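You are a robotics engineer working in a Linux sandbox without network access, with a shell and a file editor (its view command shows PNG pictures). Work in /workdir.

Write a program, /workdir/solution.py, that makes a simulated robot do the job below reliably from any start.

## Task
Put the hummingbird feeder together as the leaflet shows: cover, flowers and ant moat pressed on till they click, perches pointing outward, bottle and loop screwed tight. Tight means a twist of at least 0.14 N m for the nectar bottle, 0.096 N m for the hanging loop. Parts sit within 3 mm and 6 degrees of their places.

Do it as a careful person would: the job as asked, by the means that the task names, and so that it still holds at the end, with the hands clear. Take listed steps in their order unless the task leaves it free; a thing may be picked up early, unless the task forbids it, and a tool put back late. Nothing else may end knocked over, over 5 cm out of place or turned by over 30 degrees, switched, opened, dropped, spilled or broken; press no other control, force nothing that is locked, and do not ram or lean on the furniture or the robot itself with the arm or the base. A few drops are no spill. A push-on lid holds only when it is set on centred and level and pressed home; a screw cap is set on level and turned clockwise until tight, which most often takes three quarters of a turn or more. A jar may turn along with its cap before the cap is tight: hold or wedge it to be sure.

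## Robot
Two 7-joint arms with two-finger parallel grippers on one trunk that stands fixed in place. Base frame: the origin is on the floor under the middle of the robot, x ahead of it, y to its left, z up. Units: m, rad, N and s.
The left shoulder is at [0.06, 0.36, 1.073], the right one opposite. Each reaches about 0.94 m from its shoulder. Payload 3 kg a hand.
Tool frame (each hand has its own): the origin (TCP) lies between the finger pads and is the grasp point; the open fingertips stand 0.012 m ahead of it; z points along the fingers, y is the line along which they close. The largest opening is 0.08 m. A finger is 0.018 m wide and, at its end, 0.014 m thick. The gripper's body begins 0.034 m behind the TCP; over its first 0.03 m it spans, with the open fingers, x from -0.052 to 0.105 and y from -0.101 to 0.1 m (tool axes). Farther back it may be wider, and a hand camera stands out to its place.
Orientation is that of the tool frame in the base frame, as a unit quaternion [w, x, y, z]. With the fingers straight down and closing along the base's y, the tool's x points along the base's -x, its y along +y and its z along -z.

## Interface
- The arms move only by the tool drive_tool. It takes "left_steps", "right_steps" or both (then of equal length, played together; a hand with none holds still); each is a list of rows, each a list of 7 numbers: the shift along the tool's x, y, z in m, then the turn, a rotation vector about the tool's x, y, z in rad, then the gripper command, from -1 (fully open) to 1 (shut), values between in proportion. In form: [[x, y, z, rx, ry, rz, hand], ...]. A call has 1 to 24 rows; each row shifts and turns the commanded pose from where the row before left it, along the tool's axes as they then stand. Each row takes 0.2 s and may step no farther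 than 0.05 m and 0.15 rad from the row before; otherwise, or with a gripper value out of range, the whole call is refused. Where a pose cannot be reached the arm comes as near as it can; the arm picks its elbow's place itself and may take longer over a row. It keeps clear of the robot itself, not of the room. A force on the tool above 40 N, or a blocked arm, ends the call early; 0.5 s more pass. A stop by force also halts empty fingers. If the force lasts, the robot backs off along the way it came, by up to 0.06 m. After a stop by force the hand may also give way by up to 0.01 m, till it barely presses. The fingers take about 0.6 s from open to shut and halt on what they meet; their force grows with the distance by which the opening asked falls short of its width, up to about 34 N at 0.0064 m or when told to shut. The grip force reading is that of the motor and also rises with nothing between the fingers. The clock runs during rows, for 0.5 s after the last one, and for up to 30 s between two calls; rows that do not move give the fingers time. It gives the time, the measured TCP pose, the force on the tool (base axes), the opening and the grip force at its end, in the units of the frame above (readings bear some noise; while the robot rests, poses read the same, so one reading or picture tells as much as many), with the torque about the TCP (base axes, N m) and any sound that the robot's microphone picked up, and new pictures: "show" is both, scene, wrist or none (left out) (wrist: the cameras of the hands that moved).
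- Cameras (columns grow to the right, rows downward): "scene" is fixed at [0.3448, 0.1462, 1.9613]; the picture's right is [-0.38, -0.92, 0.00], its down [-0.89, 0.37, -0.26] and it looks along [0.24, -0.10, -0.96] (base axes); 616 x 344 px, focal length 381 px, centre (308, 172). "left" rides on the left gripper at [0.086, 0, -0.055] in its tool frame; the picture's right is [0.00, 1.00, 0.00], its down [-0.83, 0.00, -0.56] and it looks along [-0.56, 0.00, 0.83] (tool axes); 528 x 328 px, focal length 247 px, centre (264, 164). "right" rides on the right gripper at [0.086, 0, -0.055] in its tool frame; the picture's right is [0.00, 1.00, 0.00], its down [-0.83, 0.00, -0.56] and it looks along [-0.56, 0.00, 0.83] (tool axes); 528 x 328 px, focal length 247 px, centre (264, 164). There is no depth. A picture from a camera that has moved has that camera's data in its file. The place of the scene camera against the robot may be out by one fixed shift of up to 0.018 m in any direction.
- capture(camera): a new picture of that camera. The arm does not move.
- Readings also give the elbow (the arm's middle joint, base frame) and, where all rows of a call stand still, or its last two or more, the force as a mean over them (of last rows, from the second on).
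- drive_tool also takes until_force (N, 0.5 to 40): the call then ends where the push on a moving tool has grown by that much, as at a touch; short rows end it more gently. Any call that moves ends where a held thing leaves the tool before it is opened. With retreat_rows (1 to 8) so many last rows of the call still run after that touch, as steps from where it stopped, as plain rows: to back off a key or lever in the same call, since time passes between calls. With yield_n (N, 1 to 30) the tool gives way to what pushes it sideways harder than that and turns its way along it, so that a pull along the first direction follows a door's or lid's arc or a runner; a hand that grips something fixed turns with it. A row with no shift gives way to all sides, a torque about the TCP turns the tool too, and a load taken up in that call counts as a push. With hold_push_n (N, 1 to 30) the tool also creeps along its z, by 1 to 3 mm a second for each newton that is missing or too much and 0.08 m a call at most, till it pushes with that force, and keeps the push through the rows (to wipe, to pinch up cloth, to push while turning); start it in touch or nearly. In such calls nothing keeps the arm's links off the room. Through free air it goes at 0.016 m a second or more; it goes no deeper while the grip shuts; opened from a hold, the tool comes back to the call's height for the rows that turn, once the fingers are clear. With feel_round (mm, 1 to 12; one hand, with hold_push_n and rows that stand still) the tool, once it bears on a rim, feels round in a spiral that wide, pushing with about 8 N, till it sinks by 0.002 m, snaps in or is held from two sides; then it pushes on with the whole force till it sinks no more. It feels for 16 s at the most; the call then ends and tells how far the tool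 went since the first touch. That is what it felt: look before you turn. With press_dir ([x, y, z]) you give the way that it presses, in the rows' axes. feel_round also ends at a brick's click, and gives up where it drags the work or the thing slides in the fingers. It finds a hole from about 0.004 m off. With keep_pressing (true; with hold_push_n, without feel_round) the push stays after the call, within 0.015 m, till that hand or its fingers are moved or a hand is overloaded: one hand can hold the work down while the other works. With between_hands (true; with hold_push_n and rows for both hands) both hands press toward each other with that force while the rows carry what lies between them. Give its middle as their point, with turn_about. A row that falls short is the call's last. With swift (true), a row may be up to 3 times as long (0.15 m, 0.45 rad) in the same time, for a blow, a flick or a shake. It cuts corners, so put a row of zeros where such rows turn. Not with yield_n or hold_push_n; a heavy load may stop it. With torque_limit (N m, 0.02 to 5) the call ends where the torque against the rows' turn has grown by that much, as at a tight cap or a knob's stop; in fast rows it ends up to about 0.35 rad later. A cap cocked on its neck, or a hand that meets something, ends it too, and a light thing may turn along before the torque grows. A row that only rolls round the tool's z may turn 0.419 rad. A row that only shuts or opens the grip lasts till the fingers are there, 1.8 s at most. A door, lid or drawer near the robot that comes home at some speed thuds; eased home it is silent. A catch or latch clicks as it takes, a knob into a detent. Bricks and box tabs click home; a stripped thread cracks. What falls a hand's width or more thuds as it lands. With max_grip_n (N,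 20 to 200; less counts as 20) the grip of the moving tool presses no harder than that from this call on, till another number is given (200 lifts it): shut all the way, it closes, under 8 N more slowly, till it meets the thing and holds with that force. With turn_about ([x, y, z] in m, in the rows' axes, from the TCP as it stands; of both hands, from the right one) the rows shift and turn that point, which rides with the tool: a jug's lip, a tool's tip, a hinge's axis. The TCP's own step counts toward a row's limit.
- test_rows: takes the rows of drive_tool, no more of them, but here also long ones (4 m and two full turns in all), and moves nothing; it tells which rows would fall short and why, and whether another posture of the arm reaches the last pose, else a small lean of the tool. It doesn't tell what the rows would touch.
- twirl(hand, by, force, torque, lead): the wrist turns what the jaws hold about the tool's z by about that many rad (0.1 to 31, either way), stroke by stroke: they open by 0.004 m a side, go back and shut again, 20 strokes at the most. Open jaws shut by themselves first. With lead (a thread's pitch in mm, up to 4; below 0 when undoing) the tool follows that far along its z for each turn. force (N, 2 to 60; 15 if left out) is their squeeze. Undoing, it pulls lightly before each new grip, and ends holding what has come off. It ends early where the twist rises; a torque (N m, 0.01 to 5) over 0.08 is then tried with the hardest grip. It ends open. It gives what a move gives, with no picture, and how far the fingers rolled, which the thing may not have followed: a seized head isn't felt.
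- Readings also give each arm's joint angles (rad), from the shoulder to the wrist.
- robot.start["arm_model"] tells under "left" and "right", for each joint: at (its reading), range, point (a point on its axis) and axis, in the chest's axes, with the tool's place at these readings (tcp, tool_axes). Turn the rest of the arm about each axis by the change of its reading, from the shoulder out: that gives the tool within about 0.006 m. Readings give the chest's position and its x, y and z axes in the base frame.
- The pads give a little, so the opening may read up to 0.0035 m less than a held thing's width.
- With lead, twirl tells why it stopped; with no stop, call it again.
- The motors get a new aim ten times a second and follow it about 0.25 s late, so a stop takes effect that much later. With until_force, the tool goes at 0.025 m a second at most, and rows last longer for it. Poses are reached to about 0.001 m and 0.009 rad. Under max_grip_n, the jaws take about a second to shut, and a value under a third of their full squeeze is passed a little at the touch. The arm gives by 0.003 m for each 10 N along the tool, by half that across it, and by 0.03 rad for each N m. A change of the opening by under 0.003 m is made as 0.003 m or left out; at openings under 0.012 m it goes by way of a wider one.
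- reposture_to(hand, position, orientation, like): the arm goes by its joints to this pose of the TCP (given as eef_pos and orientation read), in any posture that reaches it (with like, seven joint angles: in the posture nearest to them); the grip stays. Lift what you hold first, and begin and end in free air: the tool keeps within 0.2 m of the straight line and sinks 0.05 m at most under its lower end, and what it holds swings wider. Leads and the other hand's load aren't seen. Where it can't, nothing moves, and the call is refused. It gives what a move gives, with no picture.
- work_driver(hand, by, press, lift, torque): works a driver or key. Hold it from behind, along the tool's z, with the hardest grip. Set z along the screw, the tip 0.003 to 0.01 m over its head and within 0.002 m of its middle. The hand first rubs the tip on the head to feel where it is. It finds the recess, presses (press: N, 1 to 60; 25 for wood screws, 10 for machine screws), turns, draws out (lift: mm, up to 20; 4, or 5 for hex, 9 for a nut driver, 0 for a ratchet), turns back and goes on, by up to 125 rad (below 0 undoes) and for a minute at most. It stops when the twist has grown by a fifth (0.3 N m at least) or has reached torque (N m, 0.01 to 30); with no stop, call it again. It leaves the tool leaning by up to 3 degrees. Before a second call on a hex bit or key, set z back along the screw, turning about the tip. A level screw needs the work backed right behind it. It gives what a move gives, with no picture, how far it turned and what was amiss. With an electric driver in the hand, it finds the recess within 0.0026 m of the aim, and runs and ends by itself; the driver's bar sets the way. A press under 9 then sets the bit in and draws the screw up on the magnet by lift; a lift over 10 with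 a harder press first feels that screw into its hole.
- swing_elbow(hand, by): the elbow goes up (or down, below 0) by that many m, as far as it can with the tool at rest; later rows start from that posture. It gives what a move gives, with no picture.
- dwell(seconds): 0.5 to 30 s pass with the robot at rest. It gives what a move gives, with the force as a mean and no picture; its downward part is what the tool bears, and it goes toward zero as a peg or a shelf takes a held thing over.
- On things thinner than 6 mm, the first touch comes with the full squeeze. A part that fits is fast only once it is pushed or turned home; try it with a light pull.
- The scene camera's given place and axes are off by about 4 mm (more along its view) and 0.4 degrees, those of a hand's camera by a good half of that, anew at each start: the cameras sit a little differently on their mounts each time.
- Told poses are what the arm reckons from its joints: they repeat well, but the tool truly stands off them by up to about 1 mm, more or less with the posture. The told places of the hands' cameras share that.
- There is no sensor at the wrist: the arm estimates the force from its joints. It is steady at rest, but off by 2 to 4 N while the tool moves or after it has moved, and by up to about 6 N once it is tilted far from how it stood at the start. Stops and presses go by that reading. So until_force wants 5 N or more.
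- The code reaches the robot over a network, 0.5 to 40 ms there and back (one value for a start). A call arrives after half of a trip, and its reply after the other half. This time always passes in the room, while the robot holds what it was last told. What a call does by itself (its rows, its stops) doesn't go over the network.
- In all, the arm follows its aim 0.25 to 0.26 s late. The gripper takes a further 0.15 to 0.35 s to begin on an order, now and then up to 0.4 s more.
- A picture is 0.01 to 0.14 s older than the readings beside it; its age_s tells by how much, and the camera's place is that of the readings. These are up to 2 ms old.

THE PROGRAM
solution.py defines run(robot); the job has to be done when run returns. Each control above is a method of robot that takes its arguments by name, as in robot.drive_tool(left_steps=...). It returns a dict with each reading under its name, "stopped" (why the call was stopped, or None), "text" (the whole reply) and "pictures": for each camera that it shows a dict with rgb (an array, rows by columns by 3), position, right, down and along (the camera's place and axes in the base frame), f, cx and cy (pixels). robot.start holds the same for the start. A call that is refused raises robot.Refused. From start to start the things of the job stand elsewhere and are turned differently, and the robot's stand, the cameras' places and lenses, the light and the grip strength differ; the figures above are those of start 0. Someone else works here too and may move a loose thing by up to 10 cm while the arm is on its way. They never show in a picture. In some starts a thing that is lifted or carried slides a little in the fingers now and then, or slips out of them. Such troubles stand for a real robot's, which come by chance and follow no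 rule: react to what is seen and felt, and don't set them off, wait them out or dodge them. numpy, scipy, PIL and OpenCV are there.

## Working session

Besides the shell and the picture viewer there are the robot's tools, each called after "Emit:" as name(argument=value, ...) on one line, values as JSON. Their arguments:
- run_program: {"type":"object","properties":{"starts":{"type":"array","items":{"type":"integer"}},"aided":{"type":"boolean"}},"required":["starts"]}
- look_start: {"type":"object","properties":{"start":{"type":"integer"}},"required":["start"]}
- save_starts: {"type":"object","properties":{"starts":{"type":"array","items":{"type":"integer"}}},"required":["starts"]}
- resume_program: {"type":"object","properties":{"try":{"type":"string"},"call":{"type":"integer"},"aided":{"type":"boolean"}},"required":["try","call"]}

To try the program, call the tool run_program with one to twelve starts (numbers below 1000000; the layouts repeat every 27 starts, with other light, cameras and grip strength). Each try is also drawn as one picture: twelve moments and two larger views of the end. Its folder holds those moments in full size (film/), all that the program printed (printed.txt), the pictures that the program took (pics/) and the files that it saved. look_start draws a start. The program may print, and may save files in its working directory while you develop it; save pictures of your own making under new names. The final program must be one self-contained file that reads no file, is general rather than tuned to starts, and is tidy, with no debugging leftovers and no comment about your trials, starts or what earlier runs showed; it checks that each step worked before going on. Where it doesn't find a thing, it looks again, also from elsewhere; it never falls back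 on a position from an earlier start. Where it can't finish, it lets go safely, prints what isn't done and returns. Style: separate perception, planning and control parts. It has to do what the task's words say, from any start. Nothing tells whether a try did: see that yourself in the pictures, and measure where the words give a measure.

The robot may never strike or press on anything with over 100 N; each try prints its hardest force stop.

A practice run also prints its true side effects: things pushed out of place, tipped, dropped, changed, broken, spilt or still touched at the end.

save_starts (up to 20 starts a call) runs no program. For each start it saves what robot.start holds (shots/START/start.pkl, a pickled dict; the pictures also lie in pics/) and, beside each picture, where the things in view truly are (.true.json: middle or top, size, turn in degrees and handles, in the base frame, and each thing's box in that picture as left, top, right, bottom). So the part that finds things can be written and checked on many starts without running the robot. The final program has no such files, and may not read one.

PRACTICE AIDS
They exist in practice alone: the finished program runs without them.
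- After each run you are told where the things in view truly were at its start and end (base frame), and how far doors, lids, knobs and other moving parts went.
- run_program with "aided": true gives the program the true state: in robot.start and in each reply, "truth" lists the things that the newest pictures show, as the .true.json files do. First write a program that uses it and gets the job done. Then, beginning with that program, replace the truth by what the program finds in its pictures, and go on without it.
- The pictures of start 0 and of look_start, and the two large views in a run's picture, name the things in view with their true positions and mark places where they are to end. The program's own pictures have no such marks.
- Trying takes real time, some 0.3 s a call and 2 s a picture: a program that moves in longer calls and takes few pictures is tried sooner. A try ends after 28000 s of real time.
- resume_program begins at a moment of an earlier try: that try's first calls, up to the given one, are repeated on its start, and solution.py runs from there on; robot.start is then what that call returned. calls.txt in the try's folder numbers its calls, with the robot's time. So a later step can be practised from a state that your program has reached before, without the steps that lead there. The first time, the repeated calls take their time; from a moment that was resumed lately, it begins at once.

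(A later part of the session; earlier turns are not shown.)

```bash
cd /workdir/dev; cat src/20_perception.py
```

```text
# ======================================================================================
# Perception
# ======================================================================================

class Trouble(Exception):
    """A step that cannot be done as things stand."""


class View:
    """A picture of a hand camera, with the pose of the camera and of the fingers in it."""

    def __init__(self, rgb, focal, centre, camera, fingers):
        self.rgb, self.focal, self.camera, self.fingers = rgb, focal, camera, fingers
        self.centre = np.array(centre) - 0.5
        self.white = np.median(rgb[::4, ::4].reshape(-1, 3), axis=0)

    @property
    def eye(self):
        return self.camera[:3, 3]

    def local(self, points):
        return (points - self.eye) @ self.camera[:3, :3]

    def project(self, points):
        local = self.local(points)
        return local[..., :2] / np.maximum(local[..., 2:], 0.005) * self.focal + self.centre

    def rays(self, pixels):
        return np.c_[(pixels - self.centre) / self.focal, np.ones(len(pixels))] @ self.camera[:3, :3].T

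    def at_height(self, pixels, height):
        rays = self.rays(pixels)
        return self.eye + rays * ((height - self.eye[2]) / np.minimum(rays[:, 2:], -1e-3))

    def shows(self, pixels, border=2):
        return ((pixels >= border) & (pixels < np.array(self.rgb.shape[1::-1]) - 1 - border)).all(axis=-1)

    def silhouette(self, shape):
        """Pixels that span what lies in front of the camera of a convex shape."""
        depth = self.local(shape)[:, 2:] - 0.02
        front = depth[:, 0] > 0
        a, b, depth_a, depth_b = shape[front, None], shape[~front], depth[front, None], depth[~front]
        cuts = a + (b - a) * depth_a / (depth_a - depth_b)
        return self.project(np.vstack([shape[front], cuts.reshape(-1, 3)]))

    def mask(self, shapes, grow=0):
        return fill(self.rgb.shape[:2], [self.silhouette(shape) for shape in shapes], grow)

    @cached_property
    def finger_mask(self):
        return self.mask(self.fingers, grow=2)

    def balance_on(self, top):
        """Takes the colour of the top as white."""
        pixels = self.project(top.free_points)
        pixels = pixels[self.shows(pixels)].round().astype(int)
        pixels = pixels[~self.finger_mask[pixels[:, 1], pixels[:, 0]]]
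        colours = self.rgb[pixels[:, 1], pixels[:, 0]].astype(float)
        colours = colours[colours.min(axis=1, initial=255) > 0.55 * colours.max(axis=1, initial=0)]
        if len(colours) > 30:
            self.white = np.median(colours, axis=0)
            self.__dict__.pop("balanced", None)

    @cached_property
    def balanced(self):
        return cv2.GaussianBlur(self.rgb.astype(np.float32), (0, 0), 0.6) / np.maximum(self.white, 1).astype(np.float32)


def fill(size, polygons, grow=0):
    """The mask of the convex hulls of some sets of pixels."""
    mask = np.zeros(size, np.uint8)
    for pixels in filter(len, polygons):
        corners = np.round(np.clip(pixels, -8000, 8000) * 16).astype(np.int32)
        cv2.fillConvexPoly(mask, cv2.convexHull(corners), 1, cv2.LINE_8, 4)
    if grow:
        mask = cv2.dilate(mask, disc(grow))
    return mask.astype(bool)


def disc(radius):
    return cv2.getStructuringElement(cv2.MORPH_ELLIPSE, (2 * radius + 1,) * 2)


def sample(image, pixels):
    pixels = pixels.astype(np.float32)
    return cv2.remap(image, pixels[..., 0], pixels[..., 1], cv2.INTER_LINEAR, borderMode=cv2.BORDER_REPLICATE)


def contrast(colours, colour):
    """A measure that is higher on a thing of this colour than beside it."""
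    r, g, b = np.moveaxis(colours, -1, 0)
    if colour == "black":
        return -colours.max(axis=-1)
    return {"red": r - g, "yellow": g - b, "green": 0.5 * g - r, "clear": 2.5 * b - 1.5 * r}[colour]


def hue_maps(image):
    """For red, yellow and green: from -1 where the image is not of that colour to 1 where it is."""
    r, g, b = cv2.split(image)
    redness, yellowness = (r - g) / (r + g + 0.08), (g - b) / (g + b + 0.08)
    maps = {"red": redness - 0.40, "green": -redness - 0.14,
            "yellow": np.minimum(yellowness - 0.33, 0.16 - np.abs(redness - 0.08))}
    return {colour: np.clip(value / 0.07, -1, 1) for colour, value in maps.items()}


# ---------------------------------------------------------------- the top and the leaflet

LEAFLET_WIDTH, LEAFLET_HEIGHT = 0.42, 0.27


class Top:
    """The top of the dresser: a level rectangle with a wall behind it and the leaflet on it."""

    WALL_GAP = 0.012

    def __init__(self, pose, depth, width, leaflet):
        self.pose = pose                    # at the front right corner, x to the back, y to the left
        self.size = np.array([depth, width])
        self.leaflet = leaflet              # the corners of the sheet, foot first

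    @property
    def height(self):
        return self.pose[2, 3]

    def local(self, points):
        return (points - self.pose[:3, 3]) @ self.pose[:3, :3]

    def inset(self, points):
        """How far points lie within the edges."""
        local = self.local(points)[..., :2]
        return np.minimum(local, self.size - local).min(axis=-1)

    def leaflet_gap(self, points):
        """How far points lie from the part of the top that the leaflet stands over."""
        corners, local = self.local(self.leaflet)[:, :2], self.local(points)[..., :2]
        return np.linalg.norm(local - np.clip(local, corners.min(axis=0), corners.max(axis=0)), axis=-1)

    def grid(self, step):
        xs, ys = (np.arange(step, size, step) for size in self.size)
        return moved(self.pose, box(xs, ys, (0,)))

    @cached_property
    def free_points(self):
        points = self.grid(0.01)
        return points[self.leaflet_gap(points) > 0.01]

    @cached_property
    def leaflet_cloud(self):
        """Points on the sheet, on the plate that it stands on and about the prop behind its middle."""
        foot_a, foot_b, head_b, head_a = self.leaflet
        sheet = np.linspace(np.linspace(foot_a, foot_b, 43), np.linspace(head_a, head_b, 43), 34)
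        plate = sheet * (1, 1, 0) + (self.height + 0.002) * Z
        prop = np.linspace(plate, sheet, 16)[:, :, 8:-8]
        return np.vstack([points.reshape(-1, 3) for points in (sheet, plate, prop[:, :, [0, -1]], prop[:, -1])])


def triangulate_marks(views):
    """Points in space whose marks are recognised in two views."""
    finder, matcher = cv2.SIFT_create(contrastThreshold=0.02), cv2.BFMatcher()
    marks = [finder.detectAndCompute(cv2.cvtColor(view.rgb, cv2.COLOR_RGB2GRAY), (~view.finger_mask).astype(np.uint8))
             for view in views]
    points = [np.zeros((0, 3))]
    for (a, (keys_a, codes_a)), (b, (keys_b, codes_b)) in itertools.combinations(zip(views, marks), 2):
        if min(len(keys_a), len(keys_b)) < 3 or np.linalg.norm(a.eye - b.eye) < 0.08:
            continue
        pairs = [m for m, second in matcher.knnMatch(codes_a, codes_b, 2) if m.distance < 0.8 * second.distance]
        if not pairs:
            continue
        rays_a = a.rays(np.array([keys_a[m.queryIdx].pt for m in pairs]))
        rays_b = b.rays(np.array([keys_b[m.trainIdx].pt for m in pairs]))
        across = np.cross(rays_a, rays_b)
        size = np.maximum((across ** 2).sum(axis=1), 1e-9)
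        depth = (np.cross(b.eye - a.eye, rays_b) * across).sum(axis=1) / size
        miss = np.abs(across @ (b.eye - a.eye)) / np.sqrt(size)
        points.append((a.eye + rays_a * depth[:, None])[(miss < 0.006) & (depth > 0.1) & (depth < 1)])
    return np.vstack(points)


def brightness(views, points, hiding=()):
    """For each view the logarithm of the blue channel at a grid of points; not a number where they are unseen."""
    layers = []
    for view in views:
        pixels = view.project(points)
        hidden = sample((view.finger_mask | view.mask(hiding)).astype(np.float32), pixels) > 0
        layers.append(np.where(view.shows(pixels) & ~hidden, np.log(sample(view.balanced[..., 2], pixels) + 0.05), np.nan))
    return np.array(layers)


def fall_profile(layers, axis):
    """The mean fall of brightness along an axis of the grid, across each of its inner lines."""
    fall = np.moveaxis(layers, axis + 1, 0)
    fall = np.clip(fall[:-2] - fall[2:], -0.6, 0.6)
    return np.nansum(fall, axis=(1, 2)) / (np.isfinite(fall).sum(axis=(1, 2)) + 40)


def find_sheet_plane(views):
    """A point and the normal of the leaning plane that holds the most marks: that of the leaflet."""
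    points = triangulate_marks(views)
    best = np.zeros(len(points), bool)
    for a, b, c in np.random.default_rng(0).choice(points, (1500, 3)) if len(points) else ():
        normal = unit(np.cross(b - a, c - a))
        near = np.abs((points - a) @ normal) < 0.006
        if 0.3 < abs(normal[2]) < 0.9 and near.sum() > best.sum():
            best = near
    if best.sum() < 20:
        raise Trouble("the leaflet is not in sight")
    middle = points[best].mean(axis=0)
    return middle, np.linalg.svd(points[best] - middle, full_matrices=False)[2][2]


def find_top_height(views, middle, normal):
    """The height at which the yellow and green specks of different views fall on each other, off the leaflet's plane."""
    specks = []
    for view in views:
        maps = hue_maps(view.balanced)
        mask = ((maps["yellow"] > 0) | (maps["green"] > 0)) & ~view.finger_mask
        _, _, stats, centres = cv2.connectedComponentsWithStats(mask.astype(np.uint8))
        specks.append(centres[1:][stats[1:, cv2.CC_STAT_AREA] > 25])
    heights = np.arange(0.5, min(view.eye[2] for view in views) - 0.15, 0.002)
    votes = np.zeros(len(heights))
    for k, height in enumerate(heights):
        points = [view.at_height(pixels, height) for view, pixels in zip(views, specks)]
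        points = [some[np.abs((some - middle) @ normal) > 0.015] for some in points]
        for a, b in itertools.combinations(points, 2):
            votes[k] += np.exp(-((a[:, None] - b) ** 2).sum(axis=2) / 0.006 ** 2).sum()
    if votes.max() < 4:
        raise Trouble("the parts are not in sight")
    return heights[votes.argmax()] - 0.010


def find_leaflet(views, height, middle, normal):
    """The corners of the leaning sheet in its plane, a little oversize."""
    across = unit(np.cross(Z, normal))
    upward = np.cross(normal, across)
    middle = middle + upward * (height - middle[2]) / upward[2]
    sideways, slope = np.arange(-0.45, 0.45, 0.004), LEAFLET_HEIGHT / upward[2]
    points = middle + sideways[:, None, None] * across + np.linspace(0.1, 0.9, 30)[:, None] * slope * upward
    falls = np.abs(fall_profile(brightness(views, points), 0))
    span = round(LEAFLET_WIDTH / 0.004)
    falls = np.convolve(falls, np.ones(3), "same")
    side = sideways[(falls[:-span] + falls[span:]).argmax() + 1]
    return np.array([middle + (side + s) * across + u * upward for s, u in (
        (-0.004, 0), (LEAFLET_WIDTH + 0.004, 0), (LEAFLET_WIDTH + 0.004, slope), (-0.004, slope))])


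def find_top(views):
    """The top, whose edges are the first steps to the dark band on the way out from its middle."""
    plane = find_sheet_plane(views)
    height = find_top_height(views, *plane)
    leaflet = find_leaflet(views, height, *plane)
    foot = leaflet[:2].mean(axis=0)
    step, xs, ys = 0.003, np.arange(-0.5, 0.5, 0.003), np.arange(-1.0, 1.0, 0.003)

    def steps(yaw):
        points = moved(frame(foot) @ turn(Z, yaw), box(xs, ys, (0,)))
        return brightness(views, points.reshape(len(xs), len(ys), 3), [leaflet])

    def edge(falls, places, start, way):
        order = np.arange(len(falls))[::way]
        order = order[(places[order + 1] - start) * way > 0]
        strong = way * falls[order] > 0.5 * (way * falls[order]).max()
        first = order[strong.argmax():][:4]
        return places[first[(way * falls[first]).argmax()] + 1]

    lean = azimuth(leaflet[3] - leaflet[0])
    near = np.abs(ys - np.clip(ys, -0.4, 0.1)) == 0
    yaw = max(lean + np.arange(-3, 3.1, 1.0), key=lambda a: -fall_profile(steps(a)[:, :, near], 0).min())
    layers = steps(yaw)
    front = edge(fall_profile(layers[:, :, near], 0), xs, -0.02, -1)
    falls = fall_profile(layers[:, (xs > front + 0.01) & (xs < -0.01)], 1)
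    right, left = edge(falls, ys, 0, -1), edge(falls, ys, 0, 1)
    back = edge(fall_profile(layers[:, :, (ys > right + 0.01) & (ys < left - 0.01)], 0), xs, 0.05, 1)
    pose = frame(foot) @ turn(Z, yaw) @ frame((front, right, 0))
    return Top(pose, back - front + step, left - right, leaflet)


# ---------------------------------------------------------------- finding parts on the top

Match = namedtuple("Match", "score area seen shift")
Sighting = namedtuple("Sighting", "kind pose score quality weight")


class Plan:
    """A view thrown onto the plane of the top, with a map for each colour. Unseen ground counts as 0."""

    STEP, BORDER = 0.0015, 0.12

    def __init__(self, view, top, hiding=()):
        self.view, self.top = view, top
        xs, ys = (np.arange(-self.BORDER, size + self.BORDER, self.STEP) for size in top.size)
        points = moved(top.pose, np.stack(np.meshgrid(xs, ys, [0.0]), axis=-1)[:, :, 0])
        pixels = view.project(points)
        hidden = view.finger_mask | view.mask([top.leaflet, *hiding], grow=2)
        self.seen = view.shows(pixels) & (sample(hidden.astype(np.float32), pixels) == 0)
        self.on_top = self.seen & (top.inset(points) > 0.003)
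        image = sample(view.balanced, pixels)
        self.maps = {colour: cv2.dilate(value, np.ones((3, 3))) for colour, value in hue_maps(image).items()}
        coloured = cv2.dilate(np.maximum.reduce(list(self.maps.values())), disc(1)) > 0
        light = np.where(self.on_top, image.max(axis=2), 0)
        ground = cv2.morphologyEx(light, cv2.MORPH_CLOSE, np.ones((31, 31), np.uint8))
        self.maps["black"] = np.clip((0.55 - light / (ground + 0.01)) / 0.1, -1, 1) * (self.on_top & ~coloured)
        self.maps["clear"] = self._clear_map(image, coloured)
        self.maps = {colour: (value * self.seen).astype(np.float32) for colour, value in self.maps.items()}

    def _clear_map(self, image, coloured):
        """The bottle is bluer than the ground about it."""
        r, _, b = cv2.split(cv2.GaussianBlur(image, (0, 0), 1.5))
        blue = (b - r) / (b + r + 0.08)
        weight = (self.on_top & ~coloured & (b > 0.4)).astype(np.float32)
        ground = 0
        for _ in range(3):
            ground = cv2.blur(blue * weight, (161, 161)) / (cv2.blur(weight, (161, 161)) + 1e-4)
            weight *= blue - ground < 0.02
        return np.where(coloured, -0.3, np.clip((blue - ground - 0.02) / 0.02, -1, 1))

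    def cells(self, points):
        """Where points appear in the plan."""
        eye = self.view.eye
        scale = (self.top.height - eye[2]) / np.minimum(points[:, 2:] - eye[2], -0.005)
        return (self.top.local(eye + (points - eye) * scale)[:, :2] + self.BORDER) / self.STEP

    def point(self, cell, height):
        ground = moved(self.top.pose, np.append(np.asarray(cell) * self.STEP - self.BORDER, 0))
< truncated lines 324-455 >
...      if solid.sharp:
            ends = np.cumsum(lengths)
            along = np.arange(0.7, ends[-1], max(1.5, ends[-1] / 300))
            k = np.searchsorted(ends, along)
            share = (1 - (ends[k] - along) / lengths[k])[:, None]
            samples.append((points[k] + (np.roll(points, -1, axis=0) - points)[k] * share, outward[k],
                            np.full(len(k), index)))
    points, outward, owner = (np.concatenate(column) for column in zip(*samples))
    pixels = view.project(points)
    free = view.shows(pixels, 3)
    for gap in (0.2, 2.0):
        outside = np.maximum.reduceat((pixels + gap * outward) @ np.vstack(normals).T - np.concatenate(offsets),
                                      starts[:-1], axis=1) > 0
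        outside[np.arange(len(owner)), owner] = True
        free &= outside.all(axis=1)
    return points[free], pixels[free], outward[free]


def clutter(view, others, colour):
    """For each pixel the height up to which an outline of this colour cannot be trusted there."""
    heights = np.zeros(view.rgb.shape[:2], np.float32)
    solids = [(np.inf if solid.colour == colour else solid.points[:, 2].max(), solid.points)
              for part in others for solid in part.solids()]
    for height, points in sorted(solids, key=lambda item: item[0]):
        if len(corners := np.round(view.silhouette(points)).astype(np.int32)):
            cv2.fillConvexPoly(heights, cv2.convexHull(corners), min(float(height), 9.0))
    return np.where(view.finger_mask, 9.0, cv2.dilate(heights, disc(2)))


def find_edges(view, colour, pixels, outward, reach):
    """Along each normal, the offset and the strength of the nearest strong step down in contrast."""
    along = np.arange(-reach - 1, reach + 1.01, 0.5)
    lines = pixels[:, None] + outward[:, None] * along[:, None]
    sideways = outward[:, None, ::-1] * (0.7, -0.7)
    profiles = sum(contrast(sample(view.balanced, lines + k * sideways), colour) for k in (-1, 0, 1)) / 3
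    fall, places = profiles[:, :-3] - profiles[:, 3:], (along[:-3] + along[3:]) / 2
    k = (fall * np.exp(-0.5 * (places / (1.2 * reach)) ** 2)).argmax(axis=1).clip(1, len(places) - 2)
    before, peak, after = (fall[np.arange(len(k)), k + step] for step in (-1, 0, 1))
    fine = np.clip(0.5 * (before - after) / np.minimum(before - 2 * peak + after, -1e-6), -1, 1)
    return places[k] + 0.5 * fine, np.where(peak >= 0.8 * np.maximum(before, after), peak, 0)


def fit_outlines(views, parts, others, pivot, spread=ON_TOP, reaches=(8, 5, 3, 2, 2), mount_spread=(0,) * 6):
    """The rigid motion that lays the parts' outlines on the edges in the views.

    The spreads tell how far the parts (in the pivot's frame) and the camera's mount may be off.
    Support is the share of the outlines that lies on an edge afterwards.
    """
    solids = [solid for part in parts for solid in part.solids()]
    colours = sorted({solid.colour for solid in solids if solid.sharp})
    limits = {(view, colour): clutter(view, list(others) + [part for part in parts if part.kind.colour != colour
                                                            and len(parts) > 1], colour)
              for view in views for colour in colours}
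    spreads, state = np.array([*spread, *mount_spread, EDGE_BIAS], float), np.zeros(13)
    cameras = [view.camera for view in views]
    support = count = 0
    for reach in (*reaches, None):
        motion = pivot @ frame(state[:3], rotation(state[3:6])) @ inverse(pivot)
        mount = frame(state[6:9], rotation(state[9:12]))
        rows, offsets, strengths = [np.zeros((0, 13))], [np.zeros(0)], [np.zeros(0)]
        for view, camera in zip(views, cameras):
            view.camera = camera @ mount
            for colour in colours:
                points, pixels, outward = outline(view, [solid._replace(points=moved(motion, solid.points))
                                                         for solid in solids if solid.colour == colour])
                column, row = pixels.round().astype(int).T
                keep = limits[view, colour][row, column] < points[:, 2] + 0.001
                points, pixels, outward = points[keep], pixels[keep], outward[keep]
                if not len(points):
                    continue
                offset, strength = find_edges(view, colour, pixels, outward, reach or 2)
                local = view.local(points)
                slope = np.c_[outward, -(outward * local[:, :2]).sum(axis=1) / local[:, 2]] * view.focal / local[:, 2:]
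                pull = slope @ view.camera[:3, :3].T
                lever = points - moved(motion, pivot[:3, 3])
                rows.append(np.c_[pull @ pivot[:3, :3], np.cross(lever, pull) @ pivot[:3, :3],
                                  -slope, -np.cross(local, slope), np.ones(len(points))])
                offsets.append(offset - state[12])
                strengths.append(strength / max(0.3 * np.percentile(strength, 75), 0.025))
            view.camera = camera
        rows, offsets, found = np.vstack(rows) * spreads, np.concatenate(offsets), np.concatenate(strengths) > 1
        count, support = len(found), np.sum(found & (np.abs(offsets) < 0.9)) / max(len(found), 1)
        if reach is None or found.sum() < 8:
            break
        rows, offsets, step = rows[found], offsets[found], np.zeros(13)
        prior = state / np.maximum(spreads, 1e-12)
        for scale in (reach / 2, reach / 4, reach / 5):
            weights = 0.5 / (1 + ((offsets - rows @ step) / scale) ** 2)
            step = np.linalg.solve(rows.T * weights @ rows + np.eye(13), rows.T * weights @ offsets - prior)
        state += step * spreads
    return Fit(motion, mount, support, count)


def match_closely(plan, model, spot, others):
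    """The part like the model that lies near a spot, with the evidence for it: that of its outline and in all."""
    kind = model.kind
    sighting = plan.identify([model], spot, 0.018, kind.symmetry)
    first, matches = Part(kind, sighting.pose), []
    spins = {TIPPED_FLOWER: (0, 24, 48), LOOP: (0, 25, -25)}.get(kind, (0,))     # these lie rolled in more than one way
    rolls = len(spins) > 1
    for angle, spin in itertools.product(range(0, 360, {TIPPED_FLOWER: 30, LOOP: 180}.get(kind, 360)), spins):
        level = turned(first.pose, angle, first.spot)
        guess = Part(kind, level @ turn(Z, spin))
        pivot = frame(guess.middle, Part(kind, level).footing[:3, :3])
        fit = fit_outlines([plan.view], [guess], others, pivot, (0.01, 0.01, 0, 0.4 * rolls, 0.03 * rolls, 0.3))
        pose = fit.motion @ guess.pose
        if rolls:
            pose = shifted(turned(level, azimuth(pose[:3, 2]) - azimuth(level[:3, 2])), (pose - level)[:3, 3] * (X + Y))
        matches.append((fit.support, fit.support + 0.4 * max(sighting.quality, 0), Part(kind, pose)))
    return max(matches, key=lambda item: item[0])


def find_peg_turn(views, cover, others, turns):
    """Of some turns of the cover, the one that lays its pegs' outlines on the sharpest steps of shading."""
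    pegs = np.array(around(PEG, 4))
    scores = np.zeros(len(turns))
    for view in views:
        shade = np.log(view.balanced[..., 0] + 0.05)
        hidden = clutter(view, others, None) > cover.position[2] + 0.012
        hidden |= view.mask([cover.solids()[2].points], grow=2)
        for k, angle in enumerate(turns):
            solids = [Solid(moved(turned(cover.pose, angle), peg), "red") for peg in pegs]
            _, pixels, outward = outline(view, solids)
            column, row = pixels.round().astype(int).T
            lines = (pixels[:, None] + outward[:, None] * np.array([[-0.9], [0.9]]))[~hidden[row, column]]
            if len(lines):
                steps = np.convolve(np.diff(sample(shade, lines))[:, 0], np.ones(3) / 3, "same")
                scores[k] += np.minimum(np.abs(steps), 0.2).sum() / math.sqrt(len(lines) + 20)
    near = np.abs(turns - turns[scores.argmax()]) < 2.1
    weights = np.maximum(scores - 0.85 * scores.max(), 0) * near
    return float(weights @ turns / max(weights.sum(), 1e-9)), scores.max() / max(np.median(scores), 1e-9)


def measure_held(view, part, tool, others):
    """The pose of a part between the fingers: about as it was gripped, or else as it has slid down since."""
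    pivot = frame(tool[:3, 3]) @ turn(Z, azimuth(tool[:3, 0]))
    fit = fit_outlines([view], [part], others, pivot, (0.0007, 0.0005, 0.0005, 0.004, 0.01, 0.04), (5, 3, 2, 2))
    for spin in (20, -20) if part.kind is LOOP else ():     # it may have lain rolled
        roll = part.pose @ turn(Z, spin) @ inverse(part.pose)
        rolled = fit_outlines([view], [Part(LOOP, roll @ part.pose)], others, pivot,
                              (0.001, 0.0005, 0.001, 0.01, 0.06, 0.2), (8, 5, 3, 2, 2))
        if rolled.support > fit.support + 0.1:
            fit = rolled._replace(motion=rolled.motion @ roll)
    if fit.support < 0.5 and fit.points > 70:
        for slide in (0.003, 0.007, 0.011):
            slid = fit_outlines([view], [Part(part.kind, raised(part.pose, -slide))], others, pivot,
                                (0.001, 0.0005, 0.002, 0.004, 0.06, 0.04), (8, 5, 3, 2, 2))
            if slid.support > max(fit.support + 0.1, 0.55):
                fit = slid._replace(motion=slid.motion @ frame(-slide * Z))
        if fit.support < 0.25:
            raise Trouble(f"the {part.kind.name} has shifted between the fingers")
    return fit.motion @ part.pose if fit.support > 0.4 else part.pose


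# ---------------------------------------------------------------- keeping track of the parts

class Scene:
    """What is known of the top and of the parts on it."""

    def __init__(self, top):
        self.top = top
        self.loose = []
        self.feeder = []    # the parts that are in place, the base first
        self.site = None    # where the feeder is to stand

    def others(self, *parts):
        return [part for part in self.loose + self.feeder if part not in parts]

    def fitted(self, *kinds):
        return [part for part in self.feeder if part.kind in kinds]

    def lying(self, kind):
        return [part for part in self.loose if part.kind.proper is kind]

    def count_in(self, part):
        self.loose.remove(part)
        self.feeder.append(part)

    def move_feeder(self, motion):
        for part in self.feeder:
            part.pose = motion @ part.pose
        self.site = self.feeder[0].position

    def take_stock(self, views):
        """Finds the feeder and all loose parts in views from above."""
        for view in views:
            view.balance_on(self.top)
        plans = [Plan(view, self.top) for view in views]
        if self.feeder:
            sighting = max((plan.identify(self.feeder, spot, 0.03, 90) for plan in plans
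                            for spot in [self.site, *plan.patches("red")]), key=lambda item: item.weight)
            self.move_feeder(sighting.pose @ inverse(self.feeder[0].pose))
            for plan in plans:
                plan.blot_out(self.feeder)
        latest = self.feeder[1:][-1:]   # it may have come off again
        wanted = {kind: kind.count - len(set(self.fitted(kind)) - set(latest)) for kind in KINDS}
        self.loose = merge([sighting for plan in plans for sighting in plan.sightings()], wanted)
        if latest and len(self.lying(latest[0].kind)) == wanted[latest[0].kind]:
            self.feeder.pop()
        if missing := [kind.name for kind in KINDS if len(self.lying(kind) + self.fitted(kind)) < kind.count]:
            raise Trouble(f"not in sight: {', '.join(missing)}")

    def measure(self, view, part):
        """Measures the pose of a lying part from close by, and corrects the places of its neighbours."""
        others = self.others(part)
        plan = Plan(view, self.top, [solid.points for fitted in self.feeder for solid in fitted.solids()])
        for other in self.loose:
            if other is not part and apart(other.middle, part.middle) < 0.2:
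                match = plan.match([other], 0.012)
                if match.seen > 0.8 * match.area and match.score > 0.4 * match.area and np.linalg.norm(match.shift) > 0.002:
                    other.pose = shifted(other.pose, match.shift)
        support, evidence, found = match_closely(plan, part, part.spot, others)
        for kind in part.kind.variants:
            if kind is not part.kind and support < 0.85:
                rival = match_closely(plan, Part(kind, kind.rest), part.spot, others)
                if rival[0] > max(support + 0.12, 0.55):
                    support, evidence, found = rival
        if evidence < (0.42 if part.kind is BOTTLE else 0.55):
            raise Trouble(f"the {part.kind.name} is not where it was")
        part.kind, part.pose = found.kind, found.pose
        if part.kind is COVER:
            part.pose = turned(part.pose, find_peg_turn([view], part, others, np.arange(-45.0, 45.0))[0])

    def measure_feeder(self, view, guide, held=()):
        """Measures where the feeder stands, going by one of its parts; tells by how much it has turned."""
        base, before = self.feeder[0], self.feeder[0].pose
        if guide.kind in (BASE, COVER):
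            hiding = [solid.points for part in [*held, *self.fitted(BOTTLE, MOAT, LOOP)] for solid in part.solids()]
            sighting = Plan(view, self.top, hiding).identify(self.fitted(BASE, PERCH, COVER, FLOWER), base.position, 0.012, 90)
            motion = sighting.pose @ inverse(before)
            if sighting.quality > 0.3 and not within(before, sighting.pose, 0.003, 4):
                self.move_feeder(motion)
            parts, spread = self.fitted(BASE, COVER, FLOWER), (0.003, 0.003, 0, 0, 0, 0.05)
        else:
            parts, spread = [guide], (0.003, 0.003, 0.0003, 0, 0, 0)
        fit = fit_outlines([view], parts, self.others(*parts), guide.pose, spread)
        if fit.points > 30:
            if fit.support < 0.3:
                self.move_feeder(before @ inverse(base.pose))
                raise Trouble("the feeder is not where it was")
            self.move_feeder(fit.motion)
        return azimuth((base.pose @ inverse(before))[:3, 0])

    def confirm(self, view, part):
        """Checks that a part stands in the feeder as it should, and measures how it is turned there."""
        self.measure_feeder(view, self.fitted(JOINTS[part.kind].onto)[0] if part.kind in JOINTS else part)
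        others = self.others(part)
        fit = fit_outlines([view], [part], others, part.pose, (0.001, 0.001, 0.0005, 0, 0, 0.1), (5, 3, 2, 2))
        if fit.points > 30 and fit.support < 0.22:
            raise Trouble(f"the {part.kind.name} is not seen in its place")
        if part.kind is COVER:
            part.pose = turned(part.pose, find_peg_turn([view], part, others, np.arange(-12, 12, 0.5))[0])
        elif part.kind in (PERCH, FLOWER, LOOP) and fit.support > 0.4:
            part.pose = turned(part.pose, azimuth(fit.motion[:3, 0]))
```

```bash
cd /workdir/dev; sed -n 320,460p src/20_perception.py
```

```text
        return (self.top.local(eye + (points - eye) * scale)[:, :2] + self.BORDER) / self.STEP

    def point(self, cell, height):
        ground = moved(self.top.pose, np.append(np.asarray(cell) * self.STEP - self.BORDER, 0))
        return ground + (self.view.eye - ground) * height / (self.view.eye[2] - self.top.height)

    def cover(self, parts, grow=0):
        return fill(self.seen.shape, [self.cells(solid.points) for part in parts for solid in part.solids()], grow)

    def match(self, parts, slack):
        """How well parts agree with the maps at their best shift within the slack."""
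        solids = [solid for part in parts for solid in part.solids() if solid.colour in self.maps]
        solids.sort(key=lambda solid: solid.points.mean(axis=0) @ (Z + 0.02 * (self.view.eye - parts[0].position)))
        cells = [self.cells(solid.points) for solid in solids]
        low = np.floor(np.vstack(cells).min(axis=0)).astype(int) - 4
        size = np.ceil(np.vstack(cells).max(axis=0)).astype(int) - low + 5
        if size.max() > 400:
            return Match(0, 1, 0, np.zeros(3))
        labels, colours = np.zeros(size[::-1], np.uint8), sorted({solid.colour for solid in solids})
        for solid, corners in zip(solids, cells):
            labels[fill(labels.shape, [corners - low])] = colours.index(solid.colour) + 1
        surround = cv2.dilate(labels, disc(4)) > cv2.dilate(labels, disc(1)) * 255.0
        slack = round(slack / self.STEP)
        score = seen = 0
        for label, colour in enumerate(colours, 1):
            stencil = (labels == label).astype(np.float32)
            image = window(self.maps[colour], low - slack, size + 2 * slack)
            emphasis = 3 if colour != parts[0].kind.colour and len(parts) == 1 else 1
            score = score + emphasis * cv2.matchTemplate(image, stencil, cv2.TM_CCORR)
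            score = score - cv2.matchTemplate(np.maximum(image, 0), surround.astype(np.float32), cv2.TM_CCORR)
            seen = seen + cv2.matchTemplate((image != 0).astype(np.float32), stencil, cv2.TM_CCORR)
        row, column = np.unravel_index(score.argmax(), score.shape)
        rise = np.mean([solid.points[:, 2].mean() for solid in solids]) - self.top.height
        shift = self.point((column, row), rise) - self.point((slack, slack), rise)
        return Match(float(score[row, column]), np.count_nonzero(labels), float(seen[row, column]), shift)

    def blot_out(self, parts):
        """Takes parts that are accounted for out of the maps."""
        covered = self.cover(parts, grow=2)
        for value in self.maps.values():
            value[covered] = np.minimum(value[covered], -0.3)

    def patches(self, colour):
        """The points of the top under the patches of a colour."""
        mask = (self.maps[colour] > 0).astype(np.uint8)
        if colour == "clear":
            mask = cv2.morphologyEx(cv2.morphologyEx(mask, cv2.MORPH_CLOSE, disc(3)), cv2.MORPH_OPEN, disc(6))
        count, labels, _, centres = cv2.connectedComponentsWithStats(cv2.dilate(mask, disc(2)))
        areas = np.bincount(labels.ravel(), mask.ravel(), count) * self.STEP ** 2
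        least, height = {"red": (20e-4, 0.014), "clear": (12e-4, 0.028), "green": (6e-4, 0.012),
                         "yellow": (1.5e-4, 0.009), "black": (1.2e-4, 0.007)}[colour]
        points = [self.point(centre, height) - height * Z for centre, area in zip(centres[1:], areas[1:]) if area > least]
        return [point for point in points if self.top.inset(point) > -0.01]

    def identify(self, parts, spot, slack, span):
        """The best sighting near a spot of some parts that belong together, turned within a span."""
        origin = parts[0].spot

        def attempt(angle):
            motion = frame(spot) @ turn(Z, angle) @ frame(-origin)
            match = self.match([Part(part.kind, motion @ part.pose) for part in parts], slack)
            return match.score, angle, match, shifted(motion @ parts[0].pose, match.shift)

        step = min(20 if len(parts) == 1 else 10, span / 8)
        best = max(map(attempt, np.arange(-span / 2, span / 2, step) if span else [0]), key=lambda item: item[0])
        if span:
            best = max(best, *map(attempt, best[1] + step * np.array([-0.5, -0.25, 0.25, 0.5])), key=lambda item: item[0])
        score, _, match, pose = best
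        weight = score / match.area / np.linalg.norm(pose[:3, 3] - self.view.eye) ** 0.5
        return Sighting(parts[0].kind, pose, score, score / max(match.seen, 0.5 * match.area), weight)

    def sightings(self):
        """The parts that the view shows."""
        found = []
        for colour in ("red", "green", "yellow", "black", "clear"):
            for spot in self.patches(colour):
                sighting = max((self.identify([Part(kind, kind.rest)], spot, 0.008 + 0.35 * kind.radius, kind.symmetry)
                                for kind in KINDS if kind.colour == colour), key=lambda item: item.score)
                part = Part(sighting.kind, sighting.pose)
                if sighting.quality > 0.2 and colour == "clear":
                    support = fit_outlines([self.view], [part], [], part.footing, reaches=(5, 3, 2)).support
                    sighting = sighting._replace(weight=sighting.weight * (2 * support) ** 2)
                if sighting.quality > 0.2:
                    found.append(sighting)
                    self.blot_out([part])
        return found


def window(image, low, size):
    """A cut-out of an image, zero beyond its borders."""
    shift = np.array([[1, 0, -low[0]], [0, 1, -low[1]]], np.float32)
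    return cv2.warpAffine(image, shift, tuple(int(n) for n in size), flags=cv2.INTER_NEAREST)


def merge(sightings, wanted):
    """Parts from the sightings of several views: of each kind up to the wanted number, the best supported first."""
    groups = []
    for sighting in sorted(sightings, key=lambda item: -item.weight):
        spot = Part(sighting.kind, sighting.pose).middle
        near = [group for centre, group in groups if group[0].kind.colour == sighting.kind.colour
                and apart(centre, spot) < max(0.02, 0.7 * sighting.kind.radius)]
        if near:
            near[0].append(sighting)
        else:
            groups.append((spot, [sighting]))
    votes = []
    for _, group in groups:
        kind = max(KINDS, key=lambda kind: sum(item.weight ** 3 for item in group if item.kind is kind))
        votes.append((sum(item.weight for item in group), next(item for item in group if item.kind is kind)))
    votes.sort(key=lambda vote: -vote[0])
    return [Part(kind, item.pose) for kind, count in wanted.items()
            for item in [item for vote, item in votes if item.kind is kind and vote > 1][:count]]


# ---------------------------------------------------------------- measuring a pose from outlines

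Fit = namedtuple("Fit", "motion mount support points")

ON_TOP = (0.01, 0.01, 0, 0, 0, 0.3)     # how far a pose may be off: along x, y, z and about them (rad)
EDGE_BIAS = 0.2                         # how far blur may move all edges in or out, in pixels


def outline(view, solids):
    """Samples of the sharp outlines that no other of the solids covers: points, pixels, normals, colours."""
    samples, normals, offsets, starts = [], [], [], [0]
    for index, solid in enumerate(solids):
        pixels = view.project(solid.points)
        order = cv2.convexHull(pixels.astype(np.float32), returnPoints=False)[:, 0]
        corners, points = pixels[order], solid.points[order]
        sides = np.roll(corners, -1, axis=0) - corners
        lengths = np.maximum(np.linalg.norm(sides, axis=1), 1e-9)
        outward = sides[:, ::-1] * (1, -1) / lengths[:, None]
        normals.append(outward)
        offsets.append((corners * outward).sum(axis=1))
        starts.append(starts[-1] + len(corners))
        if solid.sharp:
            ends = np.cumsum(lengths)
            along = np.arange(0.7, ends[-1], max(1.5, ends[-1] / 300))
            k = np.searchsorted(ends, along)
            share = (1 - (ends[k] - along) / lengths[k])[:, None]
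            samples.append((points[k] + (np.roll(points, -1, axis=0) - points)[k] * share, outward[k],
```

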